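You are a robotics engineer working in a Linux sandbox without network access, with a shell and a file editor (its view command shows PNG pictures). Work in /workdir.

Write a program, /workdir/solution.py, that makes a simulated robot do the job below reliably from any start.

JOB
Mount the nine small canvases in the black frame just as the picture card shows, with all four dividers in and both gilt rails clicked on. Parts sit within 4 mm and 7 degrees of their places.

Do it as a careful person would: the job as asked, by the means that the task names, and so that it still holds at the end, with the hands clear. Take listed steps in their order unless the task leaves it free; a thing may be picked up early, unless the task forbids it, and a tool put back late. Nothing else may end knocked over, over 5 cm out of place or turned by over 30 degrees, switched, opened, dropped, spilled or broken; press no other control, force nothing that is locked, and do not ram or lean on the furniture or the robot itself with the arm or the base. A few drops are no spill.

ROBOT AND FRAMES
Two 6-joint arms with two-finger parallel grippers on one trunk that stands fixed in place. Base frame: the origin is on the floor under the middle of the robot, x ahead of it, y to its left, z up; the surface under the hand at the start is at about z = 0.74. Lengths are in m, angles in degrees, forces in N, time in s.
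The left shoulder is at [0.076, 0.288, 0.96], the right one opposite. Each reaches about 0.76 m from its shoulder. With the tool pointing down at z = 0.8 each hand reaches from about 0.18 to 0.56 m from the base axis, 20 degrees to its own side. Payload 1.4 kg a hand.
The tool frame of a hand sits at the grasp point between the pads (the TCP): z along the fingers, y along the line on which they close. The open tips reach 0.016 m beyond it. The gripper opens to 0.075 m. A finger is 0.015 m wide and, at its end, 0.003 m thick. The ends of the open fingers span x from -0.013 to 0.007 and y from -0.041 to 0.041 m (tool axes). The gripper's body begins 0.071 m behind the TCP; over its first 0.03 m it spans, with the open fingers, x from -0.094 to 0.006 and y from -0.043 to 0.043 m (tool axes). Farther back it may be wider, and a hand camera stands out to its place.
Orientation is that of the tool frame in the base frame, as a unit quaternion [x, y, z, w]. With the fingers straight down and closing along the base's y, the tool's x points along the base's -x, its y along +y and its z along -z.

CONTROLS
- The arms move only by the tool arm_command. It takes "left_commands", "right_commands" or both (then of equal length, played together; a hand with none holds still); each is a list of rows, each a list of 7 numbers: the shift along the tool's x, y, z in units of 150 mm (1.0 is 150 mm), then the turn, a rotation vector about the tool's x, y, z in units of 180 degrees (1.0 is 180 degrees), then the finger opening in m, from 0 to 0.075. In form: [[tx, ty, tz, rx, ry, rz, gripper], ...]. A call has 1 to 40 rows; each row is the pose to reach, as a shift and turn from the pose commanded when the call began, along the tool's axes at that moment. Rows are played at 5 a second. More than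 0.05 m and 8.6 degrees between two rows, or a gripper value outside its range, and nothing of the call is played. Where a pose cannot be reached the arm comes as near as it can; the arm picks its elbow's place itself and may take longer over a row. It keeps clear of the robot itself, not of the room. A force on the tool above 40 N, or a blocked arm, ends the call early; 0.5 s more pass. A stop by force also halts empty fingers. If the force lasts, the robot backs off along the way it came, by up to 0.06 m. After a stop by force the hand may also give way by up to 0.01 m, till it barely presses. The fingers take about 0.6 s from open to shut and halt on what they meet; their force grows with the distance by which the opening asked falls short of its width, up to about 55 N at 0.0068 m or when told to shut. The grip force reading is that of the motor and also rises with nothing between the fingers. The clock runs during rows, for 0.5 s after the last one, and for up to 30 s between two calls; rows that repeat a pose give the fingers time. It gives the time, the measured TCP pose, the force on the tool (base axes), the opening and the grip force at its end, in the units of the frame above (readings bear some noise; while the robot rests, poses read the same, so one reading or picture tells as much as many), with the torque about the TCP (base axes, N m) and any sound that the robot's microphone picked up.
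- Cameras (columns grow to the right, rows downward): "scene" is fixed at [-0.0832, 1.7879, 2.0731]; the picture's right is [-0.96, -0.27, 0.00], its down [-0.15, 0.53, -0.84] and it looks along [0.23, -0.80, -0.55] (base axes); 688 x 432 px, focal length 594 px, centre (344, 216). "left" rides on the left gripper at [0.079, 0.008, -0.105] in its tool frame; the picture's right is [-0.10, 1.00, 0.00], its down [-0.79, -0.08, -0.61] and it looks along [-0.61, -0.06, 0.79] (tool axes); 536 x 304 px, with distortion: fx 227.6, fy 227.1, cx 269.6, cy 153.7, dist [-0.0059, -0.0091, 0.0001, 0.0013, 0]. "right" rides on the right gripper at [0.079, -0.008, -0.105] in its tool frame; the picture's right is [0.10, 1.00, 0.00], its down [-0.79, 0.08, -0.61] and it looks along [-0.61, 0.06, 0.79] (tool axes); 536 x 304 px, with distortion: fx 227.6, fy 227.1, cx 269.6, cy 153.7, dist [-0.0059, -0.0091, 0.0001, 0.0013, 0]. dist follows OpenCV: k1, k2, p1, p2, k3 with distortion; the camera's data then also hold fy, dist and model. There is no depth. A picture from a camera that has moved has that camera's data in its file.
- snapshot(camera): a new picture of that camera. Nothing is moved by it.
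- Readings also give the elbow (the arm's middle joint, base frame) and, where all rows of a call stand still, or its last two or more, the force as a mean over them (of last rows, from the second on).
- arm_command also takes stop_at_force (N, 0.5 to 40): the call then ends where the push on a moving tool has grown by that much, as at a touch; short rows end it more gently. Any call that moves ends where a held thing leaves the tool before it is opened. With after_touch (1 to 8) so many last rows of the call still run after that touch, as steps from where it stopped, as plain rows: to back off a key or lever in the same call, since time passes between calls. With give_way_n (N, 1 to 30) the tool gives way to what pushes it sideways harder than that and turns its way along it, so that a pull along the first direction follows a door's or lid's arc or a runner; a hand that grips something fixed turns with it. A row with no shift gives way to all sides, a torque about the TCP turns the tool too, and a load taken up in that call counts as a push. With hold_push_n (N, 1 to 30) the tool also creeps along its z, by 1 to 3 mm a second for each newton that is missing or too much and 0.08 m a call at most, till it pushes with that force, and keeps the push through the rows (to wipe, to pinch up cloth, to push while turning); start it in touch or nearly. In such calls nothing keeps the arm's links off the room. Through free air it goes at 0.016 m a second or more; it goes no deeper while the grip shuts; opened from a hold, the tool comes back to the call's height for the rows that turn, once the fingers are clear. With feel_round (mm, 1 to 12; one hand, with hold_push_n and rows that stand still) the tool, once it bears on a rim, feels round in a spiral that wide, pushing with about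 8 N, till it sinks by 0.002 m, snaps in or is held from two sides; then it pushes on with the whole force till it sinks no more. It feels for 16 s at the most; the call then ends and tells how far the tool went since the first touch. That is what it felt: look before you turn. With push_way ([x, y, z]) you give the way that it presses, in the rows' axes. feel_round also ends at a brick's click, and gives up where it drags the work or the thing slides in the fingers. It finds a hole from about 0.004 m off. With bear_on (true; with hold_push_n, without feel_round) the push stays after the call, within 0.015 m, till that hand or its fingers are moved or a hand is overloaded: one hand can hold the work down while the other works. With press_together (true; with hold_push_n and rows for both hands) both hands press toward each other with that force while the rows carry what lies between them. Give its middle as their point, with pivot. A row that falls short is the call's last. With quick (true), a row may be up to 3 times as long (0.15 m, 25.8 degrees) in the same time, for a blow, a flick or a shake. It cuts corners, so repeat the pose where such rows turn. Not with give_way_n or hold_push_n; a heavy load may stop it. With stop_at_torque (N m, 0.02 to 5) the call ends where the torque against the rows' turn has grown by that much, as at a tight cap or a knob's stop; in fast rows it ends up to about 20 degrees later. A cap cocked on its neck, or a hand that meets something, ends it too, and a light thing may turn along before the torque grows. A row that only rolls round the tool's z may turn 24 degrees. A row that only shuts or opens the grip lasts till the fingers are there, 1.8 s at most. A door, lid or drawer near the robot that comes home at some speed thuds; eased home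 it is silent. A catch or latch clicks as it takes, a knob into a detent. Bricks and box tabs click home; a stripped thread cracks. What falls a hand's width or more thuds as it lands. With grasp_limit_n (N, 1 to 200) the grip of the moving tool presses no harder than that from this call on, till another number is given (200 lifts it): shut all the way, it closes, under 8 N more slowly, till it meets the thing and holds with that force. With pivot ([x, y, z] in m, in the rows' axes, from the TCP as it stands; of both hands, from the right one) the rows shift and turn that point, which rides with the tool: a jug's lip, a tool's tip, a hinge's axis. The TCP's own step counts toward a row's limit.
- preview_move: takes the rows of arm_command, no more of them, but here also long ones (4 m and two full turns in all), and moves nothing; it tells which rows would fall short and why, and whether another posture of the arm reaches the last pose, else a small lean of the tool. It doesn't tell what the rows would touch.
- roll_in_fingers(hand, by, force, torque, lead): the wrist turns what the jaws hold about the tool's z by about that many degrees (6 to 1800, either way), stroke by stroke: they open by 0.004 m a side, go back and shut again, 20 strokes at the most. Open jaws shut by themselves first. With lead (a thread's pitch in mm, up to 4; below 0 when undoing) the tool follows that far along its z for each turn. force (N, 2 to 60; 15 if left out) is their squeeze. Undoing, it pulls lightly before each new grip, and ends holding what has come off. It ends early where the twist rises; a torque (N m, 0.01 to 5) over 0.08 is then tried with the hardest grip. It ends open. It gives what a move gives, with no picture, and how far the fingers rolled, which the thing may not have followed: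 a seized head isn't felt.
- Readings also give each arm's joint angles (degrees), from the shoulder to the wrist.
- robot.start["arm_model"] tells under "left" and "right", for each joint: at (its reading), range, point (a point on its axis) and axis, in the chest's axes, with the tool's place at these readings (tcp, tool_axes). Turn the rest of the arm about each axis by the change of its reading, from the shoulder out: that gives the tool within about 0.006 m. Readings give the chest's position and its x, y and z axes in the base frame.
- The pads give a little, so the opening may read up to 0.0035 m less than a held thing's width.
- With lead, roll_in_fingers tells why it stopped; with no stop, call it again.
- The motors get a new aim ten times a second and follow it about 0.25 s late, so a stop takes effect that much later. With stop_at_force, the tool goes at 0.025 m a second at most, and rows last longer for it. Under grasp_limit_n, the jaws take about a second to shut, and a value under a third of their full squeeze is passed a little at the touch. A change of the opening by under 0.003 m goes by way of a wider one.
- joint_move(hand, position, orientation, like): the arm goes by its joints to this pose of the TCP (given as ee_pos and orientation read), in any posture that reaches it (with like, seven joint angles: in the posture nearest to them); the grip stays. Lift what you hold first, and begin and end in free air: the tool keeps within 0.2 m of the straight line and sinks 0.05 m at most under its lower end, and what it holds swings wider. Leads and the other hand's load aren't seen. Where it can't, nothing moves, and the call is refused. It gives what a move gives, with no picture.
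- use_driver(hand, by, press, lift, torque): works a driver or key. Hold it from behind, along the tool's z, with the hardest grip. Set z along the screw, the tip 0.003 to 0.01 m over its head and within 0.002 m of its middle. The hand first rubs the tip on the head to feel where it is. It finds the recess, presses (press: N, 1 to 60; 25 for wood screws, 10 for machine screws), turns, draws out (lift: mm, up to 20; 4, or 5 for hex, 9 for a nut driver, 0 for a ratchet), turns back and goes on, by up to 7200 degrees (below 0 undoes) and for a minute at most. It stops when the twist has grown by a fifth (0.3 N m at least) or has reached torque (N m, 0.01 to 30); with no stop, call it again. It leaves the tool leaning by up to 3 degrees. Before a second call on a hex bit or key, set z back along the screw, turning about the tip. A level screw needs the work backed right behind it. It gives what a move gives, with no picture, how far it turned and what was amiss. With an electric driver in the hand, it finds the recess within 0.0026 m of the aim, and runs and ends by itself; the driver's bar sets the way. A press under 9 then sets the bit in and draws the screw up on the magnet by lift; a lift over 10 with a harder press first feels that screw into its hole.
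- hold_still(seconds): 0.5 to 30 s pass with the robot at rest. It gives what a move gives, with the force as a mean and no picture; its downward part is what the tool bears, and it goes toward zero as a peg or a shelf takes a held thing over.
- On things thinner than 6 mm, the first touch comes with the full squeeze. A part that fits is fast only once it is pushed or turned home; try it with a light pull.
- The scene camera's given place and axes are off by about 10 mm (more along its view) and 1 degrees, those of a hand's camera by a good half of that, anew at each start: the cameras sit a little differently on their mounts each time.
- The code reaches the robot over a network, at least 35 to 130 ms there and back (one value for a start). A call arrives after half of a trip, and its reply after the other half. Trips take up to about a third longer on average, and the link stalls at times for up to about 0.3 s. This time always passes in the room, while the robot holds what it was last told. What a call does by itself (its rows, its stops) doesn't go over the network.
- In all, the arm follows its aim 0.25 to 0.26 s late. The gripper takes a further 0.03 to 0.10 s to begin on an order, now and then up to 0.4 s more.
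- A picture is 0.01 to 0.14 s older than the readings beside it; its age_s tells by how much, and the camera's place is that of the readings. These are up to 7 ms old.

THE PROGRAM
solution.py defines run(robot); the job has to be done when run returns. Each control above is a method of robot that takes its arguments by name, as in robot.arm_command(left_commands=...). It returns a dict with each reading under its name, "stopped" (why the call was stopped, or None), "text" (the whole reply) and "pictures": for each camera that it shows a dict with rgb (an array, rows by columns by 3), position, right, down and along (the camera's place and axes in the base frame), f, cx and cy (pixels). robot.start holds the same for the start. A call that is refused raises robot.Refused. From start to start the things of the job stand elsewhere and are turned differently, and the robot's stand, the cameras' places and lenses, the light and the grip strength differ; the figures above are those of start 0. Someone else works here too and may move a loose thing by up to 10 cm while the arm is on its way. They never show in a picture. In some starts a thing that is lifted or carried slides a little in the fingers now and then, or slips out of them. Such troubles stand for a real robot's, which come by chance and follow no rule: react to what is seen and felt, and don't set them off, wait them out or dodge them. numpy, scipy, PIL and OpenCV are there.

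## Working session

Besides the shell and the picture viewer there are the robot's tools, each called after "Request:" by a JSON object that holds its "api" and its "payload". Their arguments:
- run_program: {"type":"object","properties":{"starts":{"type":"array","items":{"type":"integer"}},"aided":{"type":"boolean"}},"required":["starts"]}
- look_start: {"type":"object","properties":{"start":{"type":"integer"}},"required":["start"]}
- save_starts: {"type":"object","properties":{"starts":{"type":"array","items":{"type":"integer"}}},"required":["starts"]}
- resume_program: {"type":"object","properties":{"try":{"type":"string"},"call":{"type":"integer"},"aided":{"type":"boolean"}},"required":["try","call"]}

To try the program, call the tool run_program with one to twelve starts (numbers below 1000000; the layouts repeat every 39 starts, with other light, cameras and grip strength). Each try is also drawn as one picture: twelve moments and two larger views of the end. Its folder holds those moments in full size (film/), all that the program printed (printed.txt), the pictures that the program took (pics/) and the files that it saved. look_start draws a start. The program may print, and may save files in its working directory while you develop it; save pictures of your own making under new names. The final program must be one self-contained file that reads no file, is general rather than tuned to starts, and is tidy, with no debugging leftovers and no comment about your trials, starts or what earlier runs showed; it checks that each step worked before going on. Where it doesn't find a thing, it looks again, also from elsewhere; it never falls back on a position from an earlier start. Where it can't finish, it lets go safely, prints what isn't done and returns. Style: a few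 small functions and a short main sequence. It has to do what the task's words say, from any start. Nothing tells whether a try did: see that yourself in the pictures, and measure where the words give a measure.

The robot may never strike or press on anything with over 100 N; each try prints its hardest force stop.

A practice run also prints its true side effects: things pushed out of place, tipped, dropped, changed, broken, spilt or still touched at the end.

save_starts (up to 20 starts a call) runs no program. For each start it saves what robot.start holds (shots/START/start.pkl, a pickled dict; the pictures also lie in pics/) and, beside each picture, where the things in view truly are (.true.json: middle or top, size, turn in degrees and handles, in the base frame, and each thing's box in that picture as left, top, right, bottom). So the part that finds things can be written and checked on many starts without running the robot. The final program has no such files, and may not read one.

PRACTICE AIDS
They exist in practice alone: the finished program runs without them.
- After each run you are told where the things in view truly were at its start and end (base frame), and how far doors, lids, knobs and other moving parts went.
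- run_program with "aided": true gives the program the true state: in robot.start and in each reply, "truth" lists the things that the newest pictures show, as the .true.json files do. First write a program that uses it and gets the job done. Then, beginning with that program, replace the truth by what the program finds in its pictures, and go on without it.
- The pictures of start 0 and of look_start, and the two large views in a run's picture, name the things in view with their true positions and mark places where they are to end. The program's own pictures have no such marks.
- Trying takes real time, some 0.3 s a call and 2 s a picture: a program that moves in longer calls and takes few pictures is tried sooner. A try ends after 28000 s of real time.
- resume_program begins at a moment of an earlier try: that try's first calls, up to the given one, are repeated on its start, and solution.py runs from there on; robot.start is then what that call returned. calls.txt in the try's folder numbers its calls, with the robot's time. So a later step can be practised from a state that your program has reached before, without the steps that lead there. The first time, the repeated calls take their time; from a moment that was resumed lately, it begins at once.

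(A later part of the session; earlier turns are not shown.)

View /workdir/v/a.png

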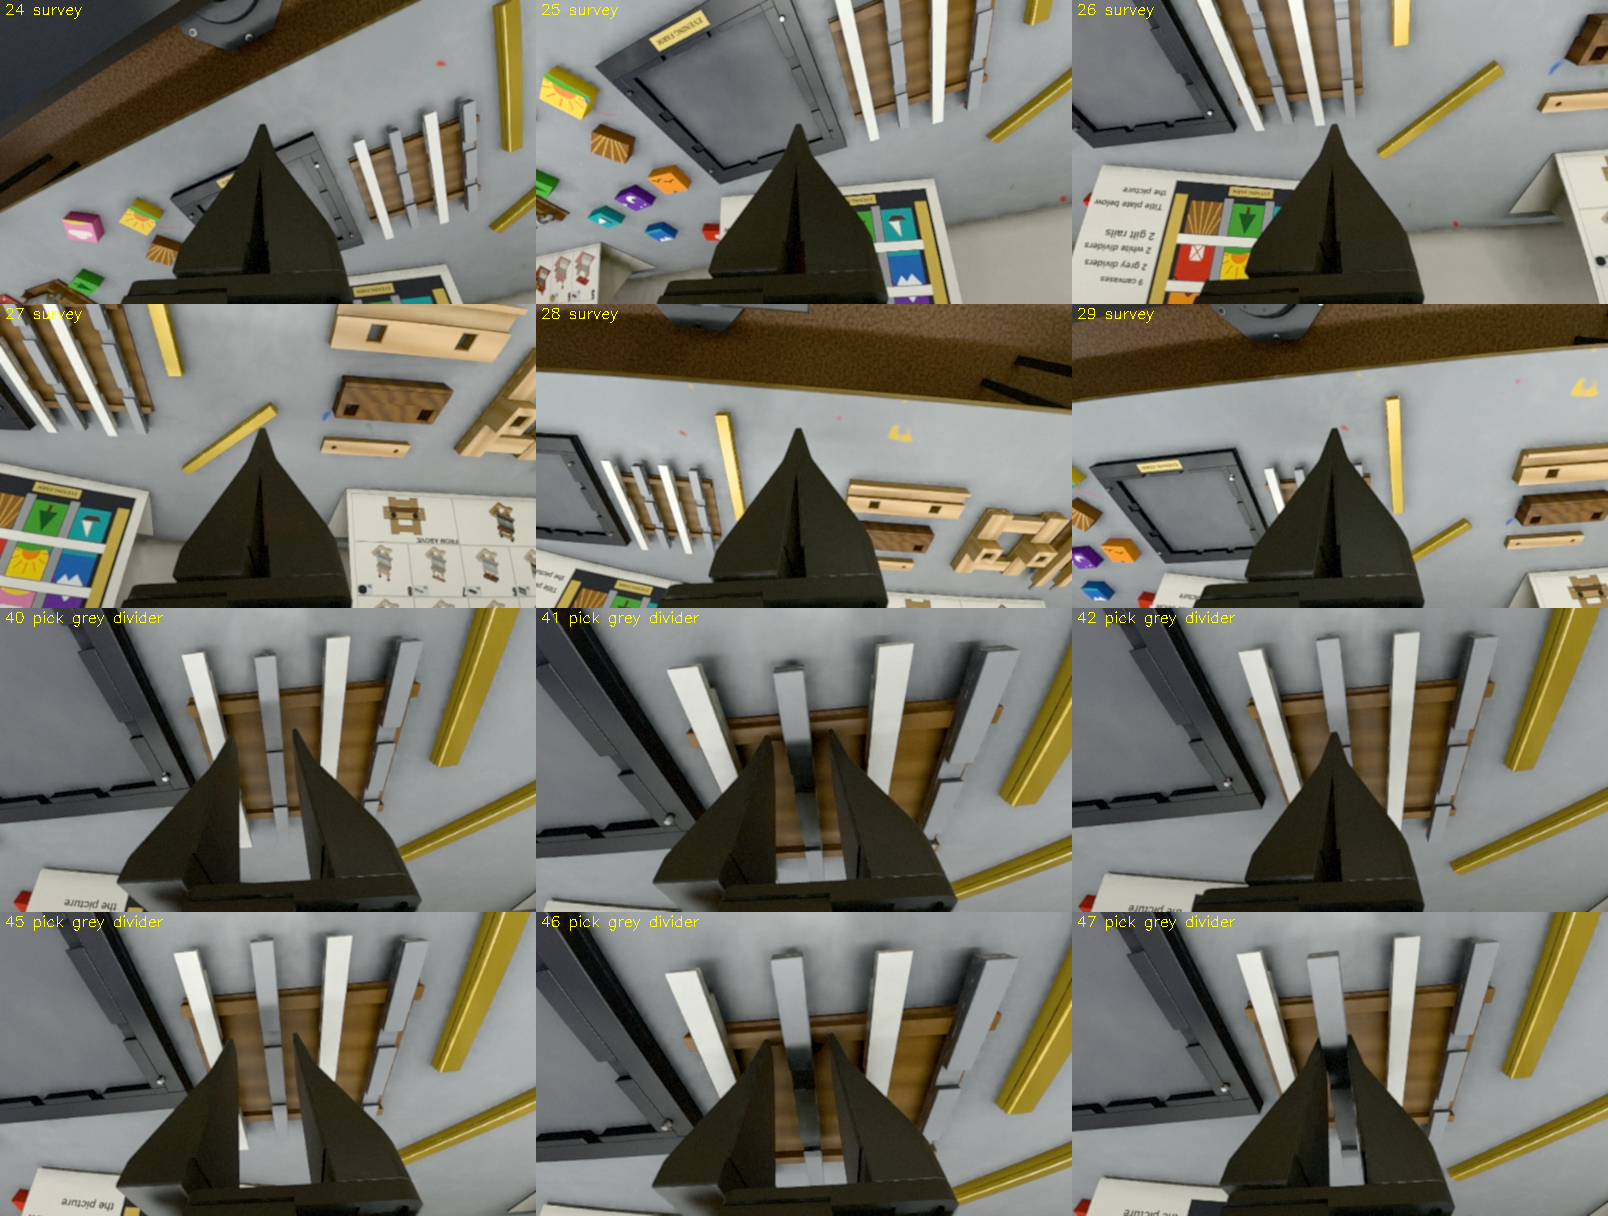

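```bash
cd /workdir; ls; wc -l src/*; cat dev.py; cat src/10_base.py src/20_shapes.py
```

```text
V.pkl
__pycache__
bars.npy
data.py
dev.py
edges.py
exp.py
exp_div.py
exp_ins.py
geo.py
kin.py
lab.py
lg.sh
lib_dev.py
o1.txt
o2.txt
pics
pv.py
runs
shots
solution.py
src
start0
sub.py
t1.py
t10.py
t11.py
t12.py
t13.py
t14.py
t15.py
t16.py
t17.py
t18.py
t19.py
t2.py
t20.py
t21.py
t22.py
t23.py
t24.py
t25.py
t26.py
t27.py
t28.py
t29.py
t3.py
t4.py
t5.py
t6.py
t7.py
t8.py
t9.py
tex.pkl
true.pkl
trunkxy.pkl
v
  131 src/10_base.py
  111 src/20_shapes.py
  162 src/30_view.py
  225 src/35_find.py
  206 src/40_arm.py
   91 src/45_plan.py
  212 src/50_bench.py
  318 src/60_job.py
 1456 total
# dev harness: loads the sources, adds logging
import glob,pickle,time,os,sys,json
for _f in sorted(glob.glob('/workdir/src/[0-9]*.py')): exec(compile(open(_f).read(),_f,'exec'))
np.set_printoptions(suppress=True,linewidth=200,precision=2)
def mm(T): v=to_vector(T); return np.r_[v[:3]*1000,v[3:]].round(2)
def say(*a):
    with open('log.txt','a') as f: print(*a,file=f)
def draw(view,items,K=2,gam=0.6):
    im=cv2.resize((255*np.clip(view.rgb/255.,0,1)**gam).astype(np.uint8),None,fx=K,fy=K,interpolation=cv2.INTER_CUBIC)
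    for i,(s,T) in enumerate(items):
        P,n,c=view.edges(s,T,items[:i]+items[i+1:])
        if len(P)==0: continue
        uv=view.pixels(apply(T,P)); off,st=find_edges(view.sharp,uv,n,c,2)
        for u,o,w in zip(uv,off,st):
            cv2.circle(im,tuple(np.round(((u+.5)*K-.5)*8).astype(int)),6,(0,255,0) if abs(o)<1 and w>10 else (255,0,0),-1,cv2.LINE_AA,3)
    return im
def wr(n,im): cv2.imwrite(n,im[...,::-1])
def things(arm):
    return arm.robot.snapshot(camera=arm.name)['truth']
def tpose(t): return flat(t['centre'][0],t['centre'][1],t['foot_top_z'][0],t['yaw'])
_VIEWS=[]; TAG=['']
def _look(self):
    r=self.robot.snapshot(camera=self.name); p=r['pictures'][self.name]
    with open('views.pkl','ab') as f: pickle.dump(dict(n=len(_VIEWS),arm=self.name,p={k:v for k,v in p.items() if k!='rgb'},base=self.base,reading=self.reading,offsets=self.offsets,mount=self.mount,gap=self.gap,truth=r.get('truth'),tag=TAG[0],time=self.reply['time_s']),f)
    _VIEWS.append(1); v=View(p,self.hand,self.mount,self.gap); v.n=len(_VIEWS)-1; v.truth=r.get('truth'); return v
Arm.look=_look
def views(d,final=False):
    out=[]; fs=[f for f in sorted(glob.glob(d+'/pics/*.png'),key=lambda f:int(f.split('/')[-1].split('_')[0])) if '/000_' not in f]
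    with open(d+'/views.pkl','rb') as f:
        while True:
            try: out.append(pickle.load(f))
            except EOFError: break
    last={m['arm']:m for m in out}
    for m,f in zip(out,fs):
        m['file']=f
        if final: m.update({k:v for k,v in last[m['arm']].items() if k in('offsets','mount','base')})
    return out
def mkview(m):
    base=np.array([.06,.3 if m['arm']=='left' else -.3,.96])
    v=View(dict(m['p'],rgb=cv2.imread(m['file'])[...,::-1].copy()),forward(m.get('base',base),joints(base,m['reading'])+m['offsets']),m['mount'],m['gap']); v.n=m['n']; v.truth=m['truth']; return v
def grid(ims,c):
    h=max(i.shape[0] for i in ims); w=max(i.shape[1] for i in ims); o=np.zeros(((len(ims)+c-1)//c*h,c*w,3),np.uint8)
    for k,i in enumerate(ims): o[k//c*h:k//c*h+i.shape[0],k%c*w:k%c*w+i.shape[1]]=i
    return o
def truth_in_frame(view,shape,place):
    if not getattr(view,'truth',None): return ''
    try:
        F=tpose([t for t in view.truth if 'frame' in t['name']][0]); S=F@place
        nm={SHORT:'short divider',LONG:'long divider'}.get(shape,shape.name)
        t=min((t for t in view.truth if t['name']==nm),key=lambda t:np.linalg.norm(t['centre']-S[:3,3]))
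        d=apply(inverse(S),np.array(t['centre']))*1000
        return 'TRUE(%.0f %.0f z %.0f..%.0f yaw %.0f)'%(d[0],d[1],(t['foot_top_z'][0]-BENCH-place[2,3])*1000,(t['foot_top_z'][1]-BENCH-place[2,3]-shape.height)*1000,(t['yaw']-yaw_of(S)+90)%180-90)
    except Exception as e: return 'TRUE?'
def report(bench,part,vs):
    nm={SHORT:'short divider',LONG:'long divider'}.get(part.shape,part.shape.name)
    ts=[t for v in vs for t in (v.truth or []) if t['name']==nm]
    if not ts: return say('  seen',nm,'%.2f'%part.quality,mm(part.pose)[[0,1,2,5]])
    t=min(ts,key=lambda t:np.linalg.norm(t['centre']-part.pose[:3,3])); e=mm(inverse(tpose(t))@part.pose)[[0,1,2,5]]
    say('  seen',nm,'%.2f'%part.quality,mm(part.pose)[[0,1,2,5]].round(0),'err',e.round(0))
_note=Arm.note
def _n(self,reply):
    _note(self,reply)
    t=[l for l in reply.get('text','').split('\n') if l.strip() and not l.startswith(('left','right','time','chest'))]
    if t and reply is not self.robot.start: say('   TEXT',self.name,' | '.join(t)[:400])
Arm.note=_n
_run=run
def run(robot):
    import traceback
    try: _run(robot)
    except Exception: say(traceback.format_exc()); print('FAILED',traceback.format_exc()[-300:])
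    say('END cpu %.0f'%time.process_time())
"""Mounts nine canvases, four dividers and two gilt rails in the black frame.

The hand cameras find every part by fitting a box model to its edges. Each part is lined up
with its place by sight while it is held, set down, and looked at again before the next one.
"""
import itertools

import cv2
import numpy as np
from scipy.optimize import least_squares, linear_sum_assignment
from scipy.spatial.transform import Rotation

BENCH = 0.74


class Trouble(Exception):
    """A step did not work."""


# ---------------------------------------------------------------- poses (4 x 4, metres, degrees)

def pose(rotation=np.eye(3), at=(0, 0, 0)):
    result = np.eye(4)
    result[:3, :3], result[:3, 3] = rotation, at
    return result


def shift(x, y, z):
    return pose(at=(x, y, z))


def turn(x, y, z):
    return pose(cv2.Rodrigues(np.radians([float(x), y, z]))[0])


def flat(x, y, z, yaw):
    return shift(x, y, z) @ turn(0, 0, yaw)


def inverse(T):
    return pose(T[:3, :3].T, -T[:3, :3].T @ T[:3, 3])


def apply(T, points):
    return points @ T[:3, :3].T + T[:3, 3]


def to_vector(T):
    return np.r_[T[:3, 3], Rotation.from_matrix(T[:3, :3]).as_rotvec(degrees=True)]


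def from_vector(v):
    return shift(*v[:3]) @ turn(*v[3:])


def yaw_of(T):
    return np.degrees(np.arctan2(-T[0, 1], T[1, 1]))


def tilt_of(T):
    return np.degrees(np.arccos(np.clip(T[2, 2], -1, 1)))


def levelled(T, z):
    return flat(T[0, 3], T[1, 3], z, yaw_of(T))


def distance(A, B):
    return np.linalg.norm(A[:2, 3] - B[:2, 3])


def unit(v):
    return v / (np.linalg.norm(v, axis=-1, keepdims=True) + 1e-12)


def hand_at(x, y, z, yaw=0.0, lean=0.0):
    """The fingers point down and lean forward, the camera is behind them; yaw 0 faces ahead."""
    return flat(x, y, z, yaw) @ turn(0, 180 - lean, 0)


# ---------------------------------------------------------------- arm kinematics

SHOULDER_OUT, UPPER_ARM, FOREARM, WRIST = 0.02, 0.264, (0.245, 0.06), 0.074
TCP_FROM_WRIST = (0.044, 0.0, 0.1663)
LIMITS = np.array([[-120, 120], [-80, 112], [20, 170], [-82, 83], [-80, 80], [-112, 112]])


def forward(base, q):
    """The TCP's pose at the joint angles q: swing, shoulder, elbow, pitch, side, roll."""
    return (flat(*base, q[0]) @ shift(SHOULDER_OUT, 0, 0) @ turn(0, q[1], 0)
            @ shift(0, 0, UPPER_ARM) @ turn(0, q[2] - 90, 0) @ shift(FOREARM[0], 0, FOREARM[1])
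            @ turn(0, q[3] - 90, 0) @ shift(0, 0, -WRIST) @ turn(q[4], 0, 0) @ turn(0, 0, q[5])
            @ turn(0, 180, 0) @ shift(*TCP_FROM_WRIST))


def joints(base, T):
    """The joint angles for a pose or a stack of poses; the elbow reads -90 beyond reach."""
    x_axis, z_axis = T[..., :3, 0], T[..., :3, 2]
    wrist = T[..., :3, 3] - T[..., :3, :3] @ TCP_FROM_WRIST - base
    swing = np.arctan2(wrist[..., 1], wrist[..., 0])
    c, s = np.cos(swing), np.sin(swing)
    side = np.arcsin(np.clip(c * z_axis[..., 1] - s * z_axis[..., 0], -1, 1))
    lean = np.arctan2(c * z_axis[..., 0] + s * z_axis[..., 1], -z_axis[..., 2])
    ahead = np.stack([c * np.cos(lean), s * np.cos(lean), np.sin(lean)], -1)
    roll = np.arctan2(-np.sum(x_axis * np.cross(ahead, z_axis), -1), -np.sum(x_axis * ahead, -1))
    out = np.hypot(wrist[..., 0], wrist[..., 1]) - SHOULDER_OUT - WRIST * np.sin(lean)
    up = wrist[..., 2] + WRIST * np.cos(lean)
    length = np.hypot(*FOREARM)
    cosine = (out ** 2 + up ** 2 - UPPER_ARM ** 2 - length ** 2) / (2 * UPPER_ARM * length)
    bend = np.arccos(np.clip(cosine, -1, 1))
    shoulder = np.arctan2(out, up) - np.arctan2(length * np.sin(bend),
                                                UPPER_ARM + length * np.cos(bend))
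    elbow = np.where(cosine > 1, -np.pi / 2, bend + np.arctan2(FOREARM[1], FOREARM[0]))
    pitch = np.pi - lean - shoulder - elbow
    return np.degrees(np.stack([swing, shoulder, elbow, pitch, side, roll], -1))


def margin(base, T, offsets):
    """Degrees that are left to the nearest joint limit; below zero out of reach."""
    q = joints(base, T) - offsets
    return np.minimum(q - LIMITS[:, 0], LIMITS[:, 1] - q).min(-1)


def room_to_trunk(T):
    """Roughly how far a hand is from the robot's own body."""
    points = T[..., None, :3, 3] + np.einsum('...ij,kj->...ki', T[..., :3, :3], np.array(
        [(0.051, 0, -0.064), (-0.022, 0, -0.037), (-0.03, 0, -0.164)]))
    x, y, z = np.moveaxis(points, -1, 0)
    beside = np.hypot(np.maximum(np.abs(y) - 0.466, 0), np.maximum(np.abs(z - 0.865) - 0.088, 0))
    room = np.hypot(np.maximum(x - 0.281, 0), beside) + 0.3 * np.minimum(x - 0.281, 0)
    return (room + [0.047, 0.018, 0.013]).min(-1)


# ---------------------------------------------------------------- the things, as boxes

class Shape:
    """A body of boxes (x0, x1, y0, y1, z0, z1 in mm, colour), with points along its edges.
    Loose boxes hide what is behind them but give no edges."""

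    def __init__(self, name, boxes, step=0.002, ground=(130, 132, 135), loose=()):
        self.name, self.ground = name, np.array(ground, float)
        self.boxes = np.array([np.sort(np.reshape(b[:6], (3, 2))).T for b in [*boxes, *loose]]) / 1000
        self.colours = np.array([b[6] for b in [*boxes, *loose]], float)
        self.half = self.boxes[:, 1, :2].max(0)
        self.height = self.boxes[:, 1, 2].max()
        points, axes = [], []
        for (low, high), axis, u, v in itertools.product(self.boxes[:len(boxes)], range(3), (0, 1), (0, 1)):
            count = int((high - low)[axis] / step + 0.5)
            points += [low + np.roll([(k + 0.5) / count, u, v], axis) * (high - low)
                       for k in range(count)]
            axes += [axis] * count
        points, axes, eye = np.array(points), np.array(axes), np.eye(3)
        filled = 0
        for u, v in itertools.product((-2e-5, 2e-5), repeat=2):
            near = (points + u * eye[(axes + 1) % 3] + v * eye[(axes + 2) % 3])[:, None]
            filled += ((near > self.boxes[:, 0]) & (near < self.boxes[:, 1])).all(2).any(1)
        self.points, self.tangents = points[filled % 2 == 1], eye[axes[filled % 2 == 1]]

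    def boxes_at(self, T):
        """The boxes of the body where it lies square at a pose."""
        return [(*np.ravel(1000 * apply(T, box).T), colour) for box, colour in zip(self.boxes, self.colours)]

    def hit(self, origin, rays):
        """Where each ray first meets the body (as a multiple of the ray) and the colour there."""
        slopes = (1 / np.where(np.abs(rays) < 1e-9, 1e-9, rays)).astype(np.float32)[:, None]
        boxes = (self.boxes - origin).astype(np.float32)
        first, second = boxes[:, 0] * slopes, boxes[:, 1] * slopes
        entries = np.minimum(first, second)
        enter, leave = entries.max(2), np.maximum(first, second).min(2)
        reach = np.where((enter <= leave) & (enter > 0), enter, np.inf)
        rows, box = np.arange(len(rays)), reach.argmin(1)
        colour = self.colours[box]
        shade = np.where(colour.max(1) < 70, 0.25, 0.55)
        light = np.where(entries[rows, box].argmax(1) == 2, 1, shade)
        return reach[rows, box], colour * light[:, None]


BLACK, BACKING, SHADE = (50, 50, 54), (90, 90, 94), (85, 85, 85)
GREY, WHITE, GOLD = (145, 145, 150), (205, 203, 192), (190, 155, 45)


def between_notches(end, width):
    return (-end, -33 - width / 2), (-33 + width / 2, 33 - width / 2), (33 + width / 2, end)


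def frame_boxes():
    boxes = [(-92.5, 92.5, -92.5, 92.5, 0, 6, BACKING), (-35.3, 35.3, -118.3, -103.8, 16, 16.3, GOLD)]
    for s in (1, -1):
        boxes += [(-122, 122, s * 99.5, s * 122, 0, 16, BLACK),
                  (s * 105.5, s * 122, -99.5, 99.5, 0, 16, BLACK),
                  (-105.5, 105.5, s * 92.5, s * 99.5, 0, 6, BLACK),
                  (s * 92.5, s * 105.5, -92.5, 92.5, 0, 11, BLACK)]
        boxes += [(a, b, s * 92.5, s * 99.5, 6, 16, BLACK) for a, b in between_notches(105.5, 15)]
        boxes += [(s * 92.5, s * 105.5, a, b, 11, 16, BLACK) for a, b in between_notches(92.5, 15)]
    return boxes


def canvas(name, colour, *strokes):
    """A canvas with its motif: strokes of (colour, width or 0 to fill, x, y, ...) in mm."""
    shape = Shape(name + ' canvas', [(-25, 25, -25, 25, 0, 22, colour)])
    motif = np.full((200, 200, 3), colour, np.uint8)
    for paint, width, *corners in strokes:
        corners = np.int32(4 * np.reshape(corners, (-1, 2)))
        if width:
            cv2.polylines(motif, [np.r_[corners, corners[-1:]]], False, paint, int(4 * width))
        else:
            cv2.fillPoly(motif, [corners], paint)
    shape.motif = cv2.GaussianBlur(cv2.resize(np.float32(motif), (25, 25), interpolation=cv2.INTER_AREA),
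                                   (0, 0), 0.6)
    return shape


FRAME = Shape('frame', frame_boxes(), 0.004)
SHORT = Shape('grey divider', [(-6.8, 6.8, -98, 98, 0, 5, GREY)]
              + [(-6.8, 6.8, a, b, 5, 10, GREY) for a, b in between_notches(98, 16.4)], ground=SHADE)
LONG = Shape('white divider', [(-6.9, 6.9, -104, 104, 5, 10, WHITE)]
             + [(-6.9, 6.9, a, b, 0, 5, WHITE) for a, b in between_notches(91.5, 16)], ground=(115,) * 3)
RAIL = Shape('gilt rail', [(-8.7, 8.7, -100, 100, 0, 14, GOLD)])
BARS = (SHORT, LONG, RAIL)

SNOW, DARK, PURPLE, TEAL = (240, 235, 225), (70, 35, 20), (95, 50, 146), (15, 152, 153)
YELLOW, ORANGE, GREEN, RED = (232, 190, 45), (235, 110, 45), (54, 152, 38), (208, 43, 34)
CANVASES = (
    canvas('moon', PURPLE, (SNOW, 23, 18, 16.5), (PURPLE, 20, 24.5, 13), (SNOW, 4, 40, 9),
           (SNOW, 4, 43.5, 24), (SNOW, 0, 18, 50, 23.5, 43, 29, 50)),
    canvas('cloud', (224, 122, 160), (SNOW, 13, 11, 21, 39, 21), (SNOW, 21, 25, 16.5),
           (YELLOW, 78, 28.5, 82)),
    canvas('bird', (245, 130, 37), (DARK, 2.2, 4, 8.5, 10, 9, 13.5, 14, 17, 9, 23, 8.5),
           (DARK, 2.2, 24, 16, 30, 16.5, 33.5, 21.5, 37, 16.5, 43, 16),
           ((120, 35, 30), 0, 19, 50, 24.5, 44, 30.5, 50)),
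    canvas('mountain', (27, 86, 172), (SNOW, 0, 6, 0, 42.5, 0, 34.5, 13, 27, 4.5, 18, 15),
           (TEAL, 15, 0, 50, 50, 50)),
    canvas('sun', YELLOW, (ORANGE, 25, 26.5, 39.5), (ORANGE, 2, 26.5, 7, 26.5, 22),
           (ORANGE, 2, 11, 12, 18, 24.5), (ORANGE, 2, 42, 12, 35, 24.5), (ORANGE, 2, 2, 25, 12, 31),
           (ORANGE, 2, 50, 26, 41, 31), (GREEN, 0, 0, 46, 29, 39, 50, 41.5, 50, 50, 0, 50)),
    canvas('barn', RED, (SNOW, 0, 15, 28, 34, 28, 34, 50, 15, 50), (RED, 1.5, 15, 28, 34, 51),
           (RED, 1.5, 34, 28, 15, 51)),
    canvas('lake', TEAL, (SNOW, 0, 23.5, 5.5, 23.5, 30, 39, 30),
           (DARK, 0, 10.5, 31.5, 40.5, 31.5, 35, 40.5, 16.5, 40.5)),
    canvas('tree', GREEN, (DARK, 5, 25, 35, 25, 44), ((20, 70, 30), 0, 25, 3.5, 12, 35, 38.5, 35)),
    canvas('field', (126, 78, 41),
           *(((215, 165, 90), 1.8, 25 + 4.8 * k, 0, 25 + 14.2 * k, 50) for k in np.arange(-2.5, 3))))
```

```bash
cd /workdir; cat src/30_view.py src/35_find.py
```

```text
# ---------------------------------------------------------------- pictures

FINGER_OUTLINE = np.array([(-50.2, 2.3, -35.9), (-7.3, -0.2, 12.4), (4.9, 0.5, 15.9), (6.4, 2.6, 14),
                           (6.1, 7.6, -12.4), (6.4, 23, -50.2), (11.7, 19.8, -60.9)]) / 1000
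FINGER_ROOT = np.array([(6, 0, -60), (-60, 0, -60), (6, 0, 15)]) / 1000


def sample(image, pixels):
    flat_pixels = pixels.astype(np.float32).reshape(len(pixels), -1, 2)
    values = cv2.remap(image, flat_pixels, None, cv2.INTER_LINEAR, borderMode=cv2.BORDER_REPLICATE)
    return values.reshape(pixels.shape[:-1] + image.shape[2:])


def balanced(rgb):
    """The picture without its colour cast."""
    pixels = cv2.blur(rgb, (5, 5))[:220:4, ::4].reshape(-1, 3) + 1
    level = pixels.mean(1)
    grey = (np.ptp(pixels, axis=1) < 0.35 * level) & (level > 40) & (level < 200)
    return rgb / np.median(pixels[grey] / level[grey, None], 0).astype(np.float32) if grey.any() else rgb


def find_edges(image, pixels, normals, contrast, search):
    """The offset along each normal to the best step of the given colour, and its strength."""
    steps = np.arange(-search - 1.5, search + 1.6, 0.5)
    line = pixels[:, None] + steps[None, :, None] * normals[:, None]
    along = normals[:, None, ::-1] * [1, -1]
    profile = np.mean([sample(image, line + a * along) for a in (-1.5, 0, 1.5)], 0)
    profile = np.einsum('nsc,nc->ns', profile, unit(contrast))
    slope, steps = profile[:, 4:] - profile[:, :-4], steps[3:-3]
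    before, here, after = slope[:, :-2], slope[:, 1:-1], slope[:, 2:]
    strength = np.where((here >= before) & (here > after), np.maximum(here, 0), 0)
    best = (np.sqrt(strength) * np.exp(-0.5 * (steps / search) ** 2)).argmax(1)
    a, b, c, strength = (v[np.arange(len(best)), best] for v in (before, here, after, strength))
    return steps[best] + 0.25 * (a - c) / np.minimum(a - 2 * b + c, -1e-6) * (strength > 0), strength


class View:
    """A hand camera's picture, with the camera's pose in the base frame."""

    def __init__(self, picture, hand, mount, gap):
        self.picture, self.hand, self.camera, self.gap = picture, hand, hand @ mount, gap
        self.rgb = balanced(picture['rgb'].astype(np.float32))
        self.sharp, self.soft = (cv2.GaussianBlur(self.rgb, (0, 0), s) for s in (0.7, 1.3))
        hidden = np.zeros(self.rgb.shape[:2], np.uint8)
        hidden[228:, 60:-60] = 1
        for side in (1, -1):
            finger = (np.r_[FINGER_OUTLINE, FINGER_ROOT] + [0, gap / 2, 0]) * [1, side, 1]
            cv2.fillConvexPoly(hidden, cv2.convexHull(np.int32(self.pixels(apply(hand, finger)))), 1)
        self.clear = 1 - cv2.dilate(hidden, np.ones((9, 9), np.uint8))
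        self.clear[:3], self.clear[-3:], self.clear[:, :3], self.clear[:, -3:] = 0, 0, 0, 0

    def project(self, points):
        """Pixels of points in the camera's own frame; those behind it land far outside."""
        lens = self.picture
        k1, k2, p1, p2 = lens['dist'][:4]
        ahead = points[..., 2] > 0.02
        x, y = (np.where(ahead, points[..., k] / np.maximum(points[..., 2], 0.02), 9) for k in (0, 1))
        r2 = np.minimum(x * x + y * y, 3)
        k = 1 + k1 * r2 + k2 * r2 * r2
        return np.stack([(x * k + 2 * p1 * x * y + p2 * (r2 + 2 * x * x)) * lens['f'] + lens['cx'],
                         (y * k + 2 * p2 * x * y + p1 * (r2 + 2 * y * y)) * lens['fy'] + lens['cy']], -1)

    def pixels(self, points):
        return self.project(apply(inverse(self.camera), points))

    def shows(self, pixels):
        return sample(self.clear, pixels) > 0

    def flattened(self, image, plane, cells, pitch):
        """The image as it lies on a plane, seen from above, and where that is in view."""
        steps = (np.arange(cells) - (cells - 1) / 2) * pitch
        x, y = np.meshgrid(steps, -steps)
        pixels = self.pixels(apply(plane, np.stack([x, y, 0 * x], -1)))
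        return sample(image, pixels), self.shows(pixels)

    def on_plane(self, pixels, z):
        """The points at height z that are seen at these pixels."""
        lens = self.picture
        matrix = np.array([[lens['f'], 0, lens['cx']], [0, lens['fy'], lens['cy']], [0, 0, 1]])
        rays = cv2.undistortPoints(np.reshape(pixels, (-1, 1, 2)).astype(float), matrix,
                                   np.array(lens['dist'], float))[:, 0]
        rays = np.c_[rays, np.ones(len(rays))] @ self.camera[:3, :3].T
        return self.camera[:3, 3] + rays * (z - self.camera[2, 3]) / np.minimum(rays[:, 2:], -1e-3)

    def cast(self, scene, rays):
        """Depth and colour that the bodies of a scene, (shape, pose), give along camera rays."""
        depth, colour = np.full(len(rays), np.inf), np.tile(scene[0][0].ground, (len(rays), 1))
        for shape, T in scene:
            camera = inverse(T) @ self.camera
            reach, surface = shape.hit(camera[:3, 3], rays @ camera[:3, :3].T)
            nearer = reach < depth
            depth[nearer], colour[nearer] = reach[nearer], surface[nearer]
        return depth, colour

    def edges(self, shape, T, others):
        """The edge points that should show: points, their normals in the picture, the step."""
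        scene, local = [(shape, T), *others], inverse(self.camera) @ T
        points = apply(local, shape.points)
        keep = np.flatnonzero(self.shows(self.project(points)))
        keep = keep[self.cast(scene, points[keep])[0] > 0.998]
        points = points[keep]
        along = unit(self.project(points + 1e-4 * shape.tangents[keep] @ local[:3, :3].T)
                     - self.project(points))
        normals = along[:, ::-1] * [1, -1]
        pixel = np.c_[normals, np.zeros(len(keep))] / self.picture['f']
        rays = np.concatenate([points / points[:, 2:] + s * pixel for s in (-2, -0.3, 0.3, 2)])
        a, b, c, d = self.cast(scene, rays)[1].reshape(4, -1, 3)
        step = np.linalg.norm(c - b, axis=1)
        clean = (step > 20) & (np.linalg.norm([a - b, d - c], axis=2).max(0) < 0.35 * step)
        return shape.points[keep[clean]], normals[clean], (c - b)[clean]

    def fit(self, shape, guess, spread, others=(), searches=(12, 8, 5, 3, 2)):
        """Moves a shape onto its edges in the picture. The spread (m, degrees, own axes) tells
        how far the guess may be off. Gives the pose and the share of edge points that agree."""
        T, swell = guess, 0.0
        prior = np.diag(np.r_[spread[:3], np.radians(spread[3:]), 0.05 if shape in BARS else 1e-5] ** -2.0)
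        for search in searches:
            points, normals, contrast = self.edges(shape, T, others)
            if len(points) < 12:
                return T, 0.0
            pixels = self.pixels(apply(T, points))
            offsets, strength = find_edges(self.sharp if search < 8 else self.soft,
                                           pixels, normals, contrast, search)
            found, trust = pixels + offsets[:, None] * normals, np.minimum(strength / 25, 1) ** 2
            for round_ in range(5):
                local = inverse(self.camera) @ T
                seen = apply(local, points * [1 + swell, 1, 1])
                error = np.sum((found - self.project(seen)) * normals, 1)
                pull = np.c_[normals, -np.sum(normals * seen[:, :2], 1) / seen[:, 2]]
                pull = self.picture['f'] * pull / seen[:, 2:] @ local[:3, :3]
                jacobian = np.c_[pull, np.cross(points, pull), pull[:, 0] * points[:, 0]]
                scale = max(search / (2 + round_), 0.5)
                weighted = jacobian.T * trust / (1 + (error / scale) ** 2) ** 2 / scale ** 2
                back = to_vector(inverse(T) @ guess)
                step = np.linalg.solve(weighted @ jacobian + prior, weighted @ error
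                                       + prior @ np.r_[back[:3], np.radians(back[3:]), -swell])
                T, swell = T @ from_vector(np.r_[step[:3], np.degrees(step[3:6])]), swell + step[6]
        return T, float(np.mean(trust * (np.abs(error) < 1)))

    def slide(self, shape, T, reach, play, others=()):
        """Slides a bar along itself to where its ends and notches show best; gives how well."""
        offsets, scores = np.arange(-reach, reach + 1e-6, 0.0007), []
        marks = shape.points[(shape.tangents[:, 0] == 1) & (np.abs(shape.points[:, 0]) < 0.0045)
                             & (shape.points[:, 2] > 0.004)]
        scene, back = [(shape, T), *others], inverse(self.camera)
        for line in marks.reshape(-1, np.sum((marks[:, 1:] == marks[0, 1:]).all(1)), 3):
            middle = apply(back @ T, line.mean(0))
            along = (back @ T)[:3, 1] * 0.0004
            depth, colour = self.cast(scene, np.array([middle, middle - along, middle + along]))
            if depth[0] < 0.997 or np.linalg.norm(colour[2] - colour[1]) < 20:
                continue
            pixels = self.pixels(apply(T, line + offsets[:, None, None] * [0, 1, 0]))
            across = unit(pixels[-1] - pixels[0])
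            before, after = (sample(self.sharp, pixels + s * across) for s in (-1, 1))
            step = (after - before) @ unit(colour[2] - colour[1]) / ((after + before).mean(2) + 40)
            scores.append(np.where(self.shows(pixels).all(1), np.tanh(np.median(step, 1) / 0.2), 0.15))
        scores = np.array(scores or [0 * offsets])
        total = (cv2.dilate(scores, np.ones((1, 2 * int(play / 0.0007) + 1))) * 0.9 + scores * 0.1).mean(0)
        best = np.argmax(total - 0.05 * (offsets / reach) ** 2)
        return T @ shift(0, offsets[best], 0), total[best]


# ---------------------------------------------------------------- finding things

def peaks(score, apart, least, most):
    """The highest local maxima as (score, row, column)."""
    rows, columns = np.nonzero((score >= cv2.dilate(score, np.ones(apart, np.uint8))) & (score > least))
    found = []
    for value, row, column in sorted(zip(score[rows, columns], rows, columns), reverse=True):
        if all(abs(row - r) > apart[0] / 2 or abs(column - c) > apart[1] / 2 for _, r, c in found):
            found.append((value, row, column))
            if len(found) == most:
                break
    return found


def on_map(plane, cells, pitch, row, column):
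    return plane @ shift((column - (cells - 1) / 2) * pitch, ((cells - 1) / 2 - row) * pitch, 0)


def sweep(view, feature, plane, reach, pitch, yaws, rate, apart):
    """Turns a top view through the yaws and gives the poses that are rated best, best first."""
    cells = int(2 * reach / pitch)
    top, shown = view.flattened(feature, plane, cells, pitch)
    top, found = np.where(shown, top, np.nan).astype(np.float32), []
    for yaw in yaws:
        matrix = cv2.getRotationMatrix2D(((cells - 1) / 2,) * 2, -float(yaw), 1)
        score = rate(cv2.warpAffine(top, matrix, (cells, cells), borderValue=np.nan))
        found += [(value, on_map(plane @ turn(0, 0, yaw), cells, pitch, row, column))
                  for value, row, column in peaks(score, apart, 0.4, 8)]
    return [T for _, T in sorted(found, key=lambda item: -item[0])]


def find_frame(view, body, around, slack):
    """The frame's pose and how well it fits; slack is how far the camera's pose may be off."""
    def rate(top):
        total = 0
        for axis, side in itertools.product((0, 1), (1, -1)):
            step = np.roll(top, 2 * side, axis) - np.roll(top, -2 * side, axis)
            step = np.nan_to_num(np.clip(step / 0.5, 0, 1), nan=0.2)
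            step = cv2.blur(cv2.dilate(step, np.ones((5, 1) if axis == 0 else (1, 5))),
                            (56, 1) if axis == 0 else (1, 56))
            total = total + np.roll(step, 30 * side, axis) / 4
        return total

    tried, best = [], (None, 0.0)
    for T in sweep(view, np.log(view.soft.max(2) + 15), flat(*around[:2], BENCH + 0.012, 0), 0.4, 0.004,
                   range(0, 90, 4), rate, (15, 15)):
        if len(tried) < 4 and best[1] < 0.6 and all(distance(T, other) > 0.03 for other in tried):
            tried.append(T)
            spread = slack * np.array([0.03, 0.03, 0.03, 8, 8, 8])
            T, _ = view.fit(body, levelled(T, BENCH), spread, searches=(20, 20, 14, 14, 10, 6, 4))
            for yaw in (0, 90, 180, 270):
                turned, quality = view.fit(body, T @ turn(0, 0, yaw), spread, searches=(4, 3, 2))
                if quality > best[1] and shows_plate(view, turned):
                    best = turned, quality
    return best


def shows_plate(view, frame):
    """Whether the title plate is where this pose of the frame has it."""
    line = np.linspace((-0.03, -0.111, 0.016), (0.03, -0.111, 0.016), 12)
    plate, beside = (view.pixels(apply(frame, line + (x, 0, 0))) for x in (0, 0.07))
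    tint = [sample(view.soft, pixels) @ [0.5, 0.5, -1] for pixels in (plate, beside)]
    return np.mean((tint[0] > tint[1] + 15) & view.shows(plate)) > 0.4


def support(view, T):
    """The height that a bar lies at: the dividers' wooden rest shows beside it."""
    line = np.linspace((0, -0.045, 0), (0, 0.045, 0), 12)
    colours = np.array([sample(view.soft, view.pixels(apply(levelled(T, BENCH + 0.004), line + (x, 0, 0))))
                        for x in (-0.022, 0.022)])
    wood = (colours[..., 0] - colours[..., 2] > 0.2 * colours[..., 0] + 3).mean(1)
    return BENCH + 0.012 * (wood.max() > 0.6)


def fit_bar(view, shape, guess, reach, others=()):
    """Fits a bar across, then along itself; gives its pose and the share of edges that agree."""
    T, _ = view.fit(shape, guess, (0.01, 0.001, 0.0005, 0.3, 0.3, 4), others, (12, 8, 5, 3))
    T, _ = view.slide(shape, T, reach, 0.0015 if shape is SHORT else 0.0035, others)
    return view.fit(shape, T, (0.003, 0.003, 0.002, 0.3, 0.3, 1), others, (4, 3, 2))


def rate_bar(view, shape, T, sides):
    """A quality from a bar's sides, its ends and notches, and its colour."""
    ends = view.slide(shape, T, 0.003, 0.0015)[1]
    line = view.pixels(apply(T, np.linspace((0, -0.094, shape.height), (0, 0.094, shape.height), 30)))
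    colours, shown = sample(view.sharp, line), view.shows(line)
    golden = colours @ [0.5, 0.5, -1] > 0.17 * colours.max(1)
    right = shown & (golden == (shape is RAIL))
    if shape is LONG:
        around, in_view = view.flattened(view.soft.min(2), T, 24, 0.01)
        right &= colours.min(1) > min(1.2 * np.percentile(around[in_view | ~in_view.any()], 60),
                                      0.9 * around.max())
    if right.sum() < max(15, 0.85 * shown.sum()) or ends < 0.33:
        return 0.0
    return sides * (0.5 + 0.5 * right.mean()) * min(0.6 + 0.6 * ends, 1)


def find_bars(view, shapes, around, reach, heights=lambda T: ()):
    """The dividers or the rails near a point, as (shape, pose, quality). Heights gives what else
    than the bench or the rest a bar may lie on."""
    red, green, blue = view.sharp.transpose(2, 0, 1)
    if RAIL in shapes:
        feature, beside = (2 * green - red - blue) / (view.sharp.mean(2) + 30) * 1.5, 10
    else:
        feature, beside = np.log(view.sharp.min(2) + 15), 6

    def rate(top):
        middle = np.minimum(np.roll(top, 1, 1), np.roll(top, -1, 1))
        ridge = middle - np.maximum(np.roll(top, beside, 1), np.roll(top, -beside, 1))
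        return cv2.blur(np.nan_to_num(np.clip(ridge / 0.2, 0, 1), nan=0.1), (3, 96))

    tried, found = [], []
    for T in sweep(view, feature, flat(*around[:2], BENCH + 0.018, 0), reach + 0.1, 0.002,
                   range(0, 180, 3), rate, (61, 11)):
        if len(tried) < 8 and not any((abs(inverse(other) @ T)[:2, 3] < (0.02, 0.15)).all() for other in tried):
            tried.append(T)
            for z in (support(view, T), *heights(T)):
                for shape in shapes:
                    fitted, sides = fit_bar(view, shape, sighted(view, T, z, shape), 0.06)
                    found.append((shape, fitted, rate_bar(view, shape, fitted, sides)))
                    if found[-1][2] > 0.4:
                        break
    return found


def sighted(view, T, z, shape):
    """The level pose at height z whose top lies on the line of sight to T."""
    eye = view.camera[:3, 3]
    point = eye + (T[:3, 3] - eye) * (z + shape.height - eye[2]) / (T[2, 3] - eye[2])
    return flat(point[0], point[1], z, yaw_of(T))


def match_motif(view, shape, top, slack, scale=1.0):
    """How well a canvas's motif shows on a plane near its origin, and where."""
    cells, pitch = 23 + 2 * slack, 0.002 * scale
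    patch, shown = view.flattened(view.sharp, top, 2 * cells, pitch / 2)
    patch, shown = cv2.resize(patch, (cells, cells), interpolation=cv2.INTER_AREA), shown[::2, ::2]
    motif = shape.motif[1:-1, 1:-1]
    score = (cv2.matchTemplate(patch, motif, cv2.TM_CCOEFF_NORMED)
             - 4 * (1 - cv2.matchTemplate(patch, motif, cv2.TM_CCORR_NORMED)))
    score -= 3 * (1 - cv2.matchTemplate(np.float32(shown), np.ones((23, 23), np.float32), cv2.TM_CCORR) / 529)
    row, column = np.unravel_index(score.argmax(), score.shape)
    return score[row, column], on_map(top, len(score), pitch, row, column)


def find_canvas(view, shape, around, reach, z=BENCH):
    """The best match for a canvas near a point, as (pose, quality)."""
    plane, cells = flat(*around[:2], z + 0.017, 0), int(2 * reach / 0.005) + 10
    top, shown = view.flattened(view.soft, plane, cells, 0.005)
    tint, wanted = top - top.mean(2, keepdims=True), shape.colours[0] - shape.colours[0].mean()
    alike = (unit(tint) @ unit(wanted) > 0.93) & (np.ptp(top, axis=2) > 0.25 * top.max(2) + 5) & shown
    share = cv2.blur(np.float32(alike), (10, 10)) - 0.5 * cv2.blur(np.float32(alike), (22, 22))
    best = None, 0.0
    for _, row, column in peaks(share, (11, 11), 0.3, 4):
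        T = on_map(plane, cells, 0.005, row, column) @ shift(0, 0, 0.005)
        score, T = max((match_motif(view, shape, T @ turn(0, 0, yaw), 9) for yaw in range(0, 360, 8)),
                       key=lambda match: match[0])
        if score > 0.25:
            T, edges = view.fit(shape, T @ shift(0, 0, -0.022), (0.005, 0.005, 0.002, 0.5, 0.5, 8),
                                searches=(5, 3, 2))
            quality = min(edges + 0.2, match_motif(view, shape, T @ shift(0, 0, 0.022), 1)[0])
            best = max(best, (T, quality), key=lambda match: match[1])
    return best


CARD_SCALE = 1.065
CELLS = [(0.066 * column, -0.066 * row) for row in (-1, 0, 1) for column in (-1, 0, 1)]


def on_card(card):
    """The plane of the card's drawing, from the pose of the point under its middle."""
    return card @ shift(0, 0, 0.138) @ turn(60, 0, 0)


def find_card(views):
    """Where the card's drawing stands: coloured tiles, white dividers, gold rails, black frame."""
    marks = [[(x + d, y + d) for x, y in CELLS for d in (-0.017, 0.017)],
             [(x, y) for x in (-0.08, 0, 0.08) for y in (-0.033, 0.033)] + [(-0.13, 0), (0, -0.133)],
             [(x, y) for x in (-0.107, 0.107) for y in (-0.085, 0, 0.085)] + [(0, -0.111)],
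             [(x, y) for x in (-0.1, -0.06, 0.06, 0.1) for y in (-0.111, 0.111)]]
    marks = [apply(on_card(pose()), CARD_SCALE * np.c_[m, np.zeros(len(m))]) for m in marks]
    maps = []
    for view in views:
        top, level = view.soft.max(2), np.median(view.soft.max(2)[view.clear > 0])
        vivid = np.ptp(view.soft, axis=2) > 0.35 * top + 5
        kinds = (vivid, ~vivid & (top > level), vivid & (view.soft @ [-1, 2, -1] > 0.2 * top), top < 0.55 * level)
        maps.append([cv2.blur(np.float32(kind) - 0.5, (5, 5)) * view.clear for kind in kinds])

    def best(xs, ys, yaws):
        spots = np.array([(x, y, BENCH) for x in xs for y in ys])
        scores = [sum(sample(image, view.pixels(spots[:, None] + apply(turn(0, 0, yaw), points))).sum(1)
                      for view, images in zip(views, maps) for image, points in zip(images, marks))
                  for yaw in yaws]
        k, spot = np.unravel_index(np.argmax(scores), np.shape(scores))
        return *spots[spot, :2], yaws[k]

    x, y, yaw = best(np.arange(0.55, 1.0, 0.018), np.arange(-0.35, 0.45, 0.015), np.arange(-120, -59, 10))
    steps = np.arange(-4, 5)
    x, y, yaw = best(x + 0.005 * steps, y + 0.004 * steps, yaw + 2.5 * steps)
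    return flat(x, y, BENCH, yaw)


def read_card(views, card):
    """The canvases in the order of the cells, or None where the card is not read surely."""
    scores = np.array([[max(match_motif(view, shape, on_card(card) @ shift(CARD_SCALE * x, CARD_SCALE * y, 0),
                                        10, 1.1)[0] for view in views)
                        for shape in CANVASES] for x, y in CELLS])
    cells, shapes = linear_sum_assignment(scores, maximize=True)
    say('card', scores[cells, shapes], np.sort(scores, 1)[:, -2])  # DEV
    rivals = scores[cells, shapes][:, None] + scores[cells, shapes] - scores[:, shapes] - scores[:, shapes].T
    sure = (scores[cells, shapes] > 0.5).sum() >= 8 and rivals[~np.eye(9, dtype=bool)].min() > 0.15
    return [CANVASES[k] for k in shapes] if sure else None


def find_bench_edge(views):
    """How far ahead the grey bench begins."""
    grey, seen = 0, 0
    for view in views:
        top, shown = view.flattened(view.soft, flat(0.3, 0, BENCH, -90), 120, 0.005)
        level = np.median(view.soft.max(2)[view.clear > 0])
        grey = grey + (shown & (np.ptp(top, axis=2) < 0.25 * top.max(2)) & (top.max(2) > 0.5 * min(level, 150))).sum(1)
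        seen = seen + shown.sum(1)
    return 0.6 - 0.005 * (np.argmax(np.cumsum(grey - 0.3 * seen)) + 1)
```

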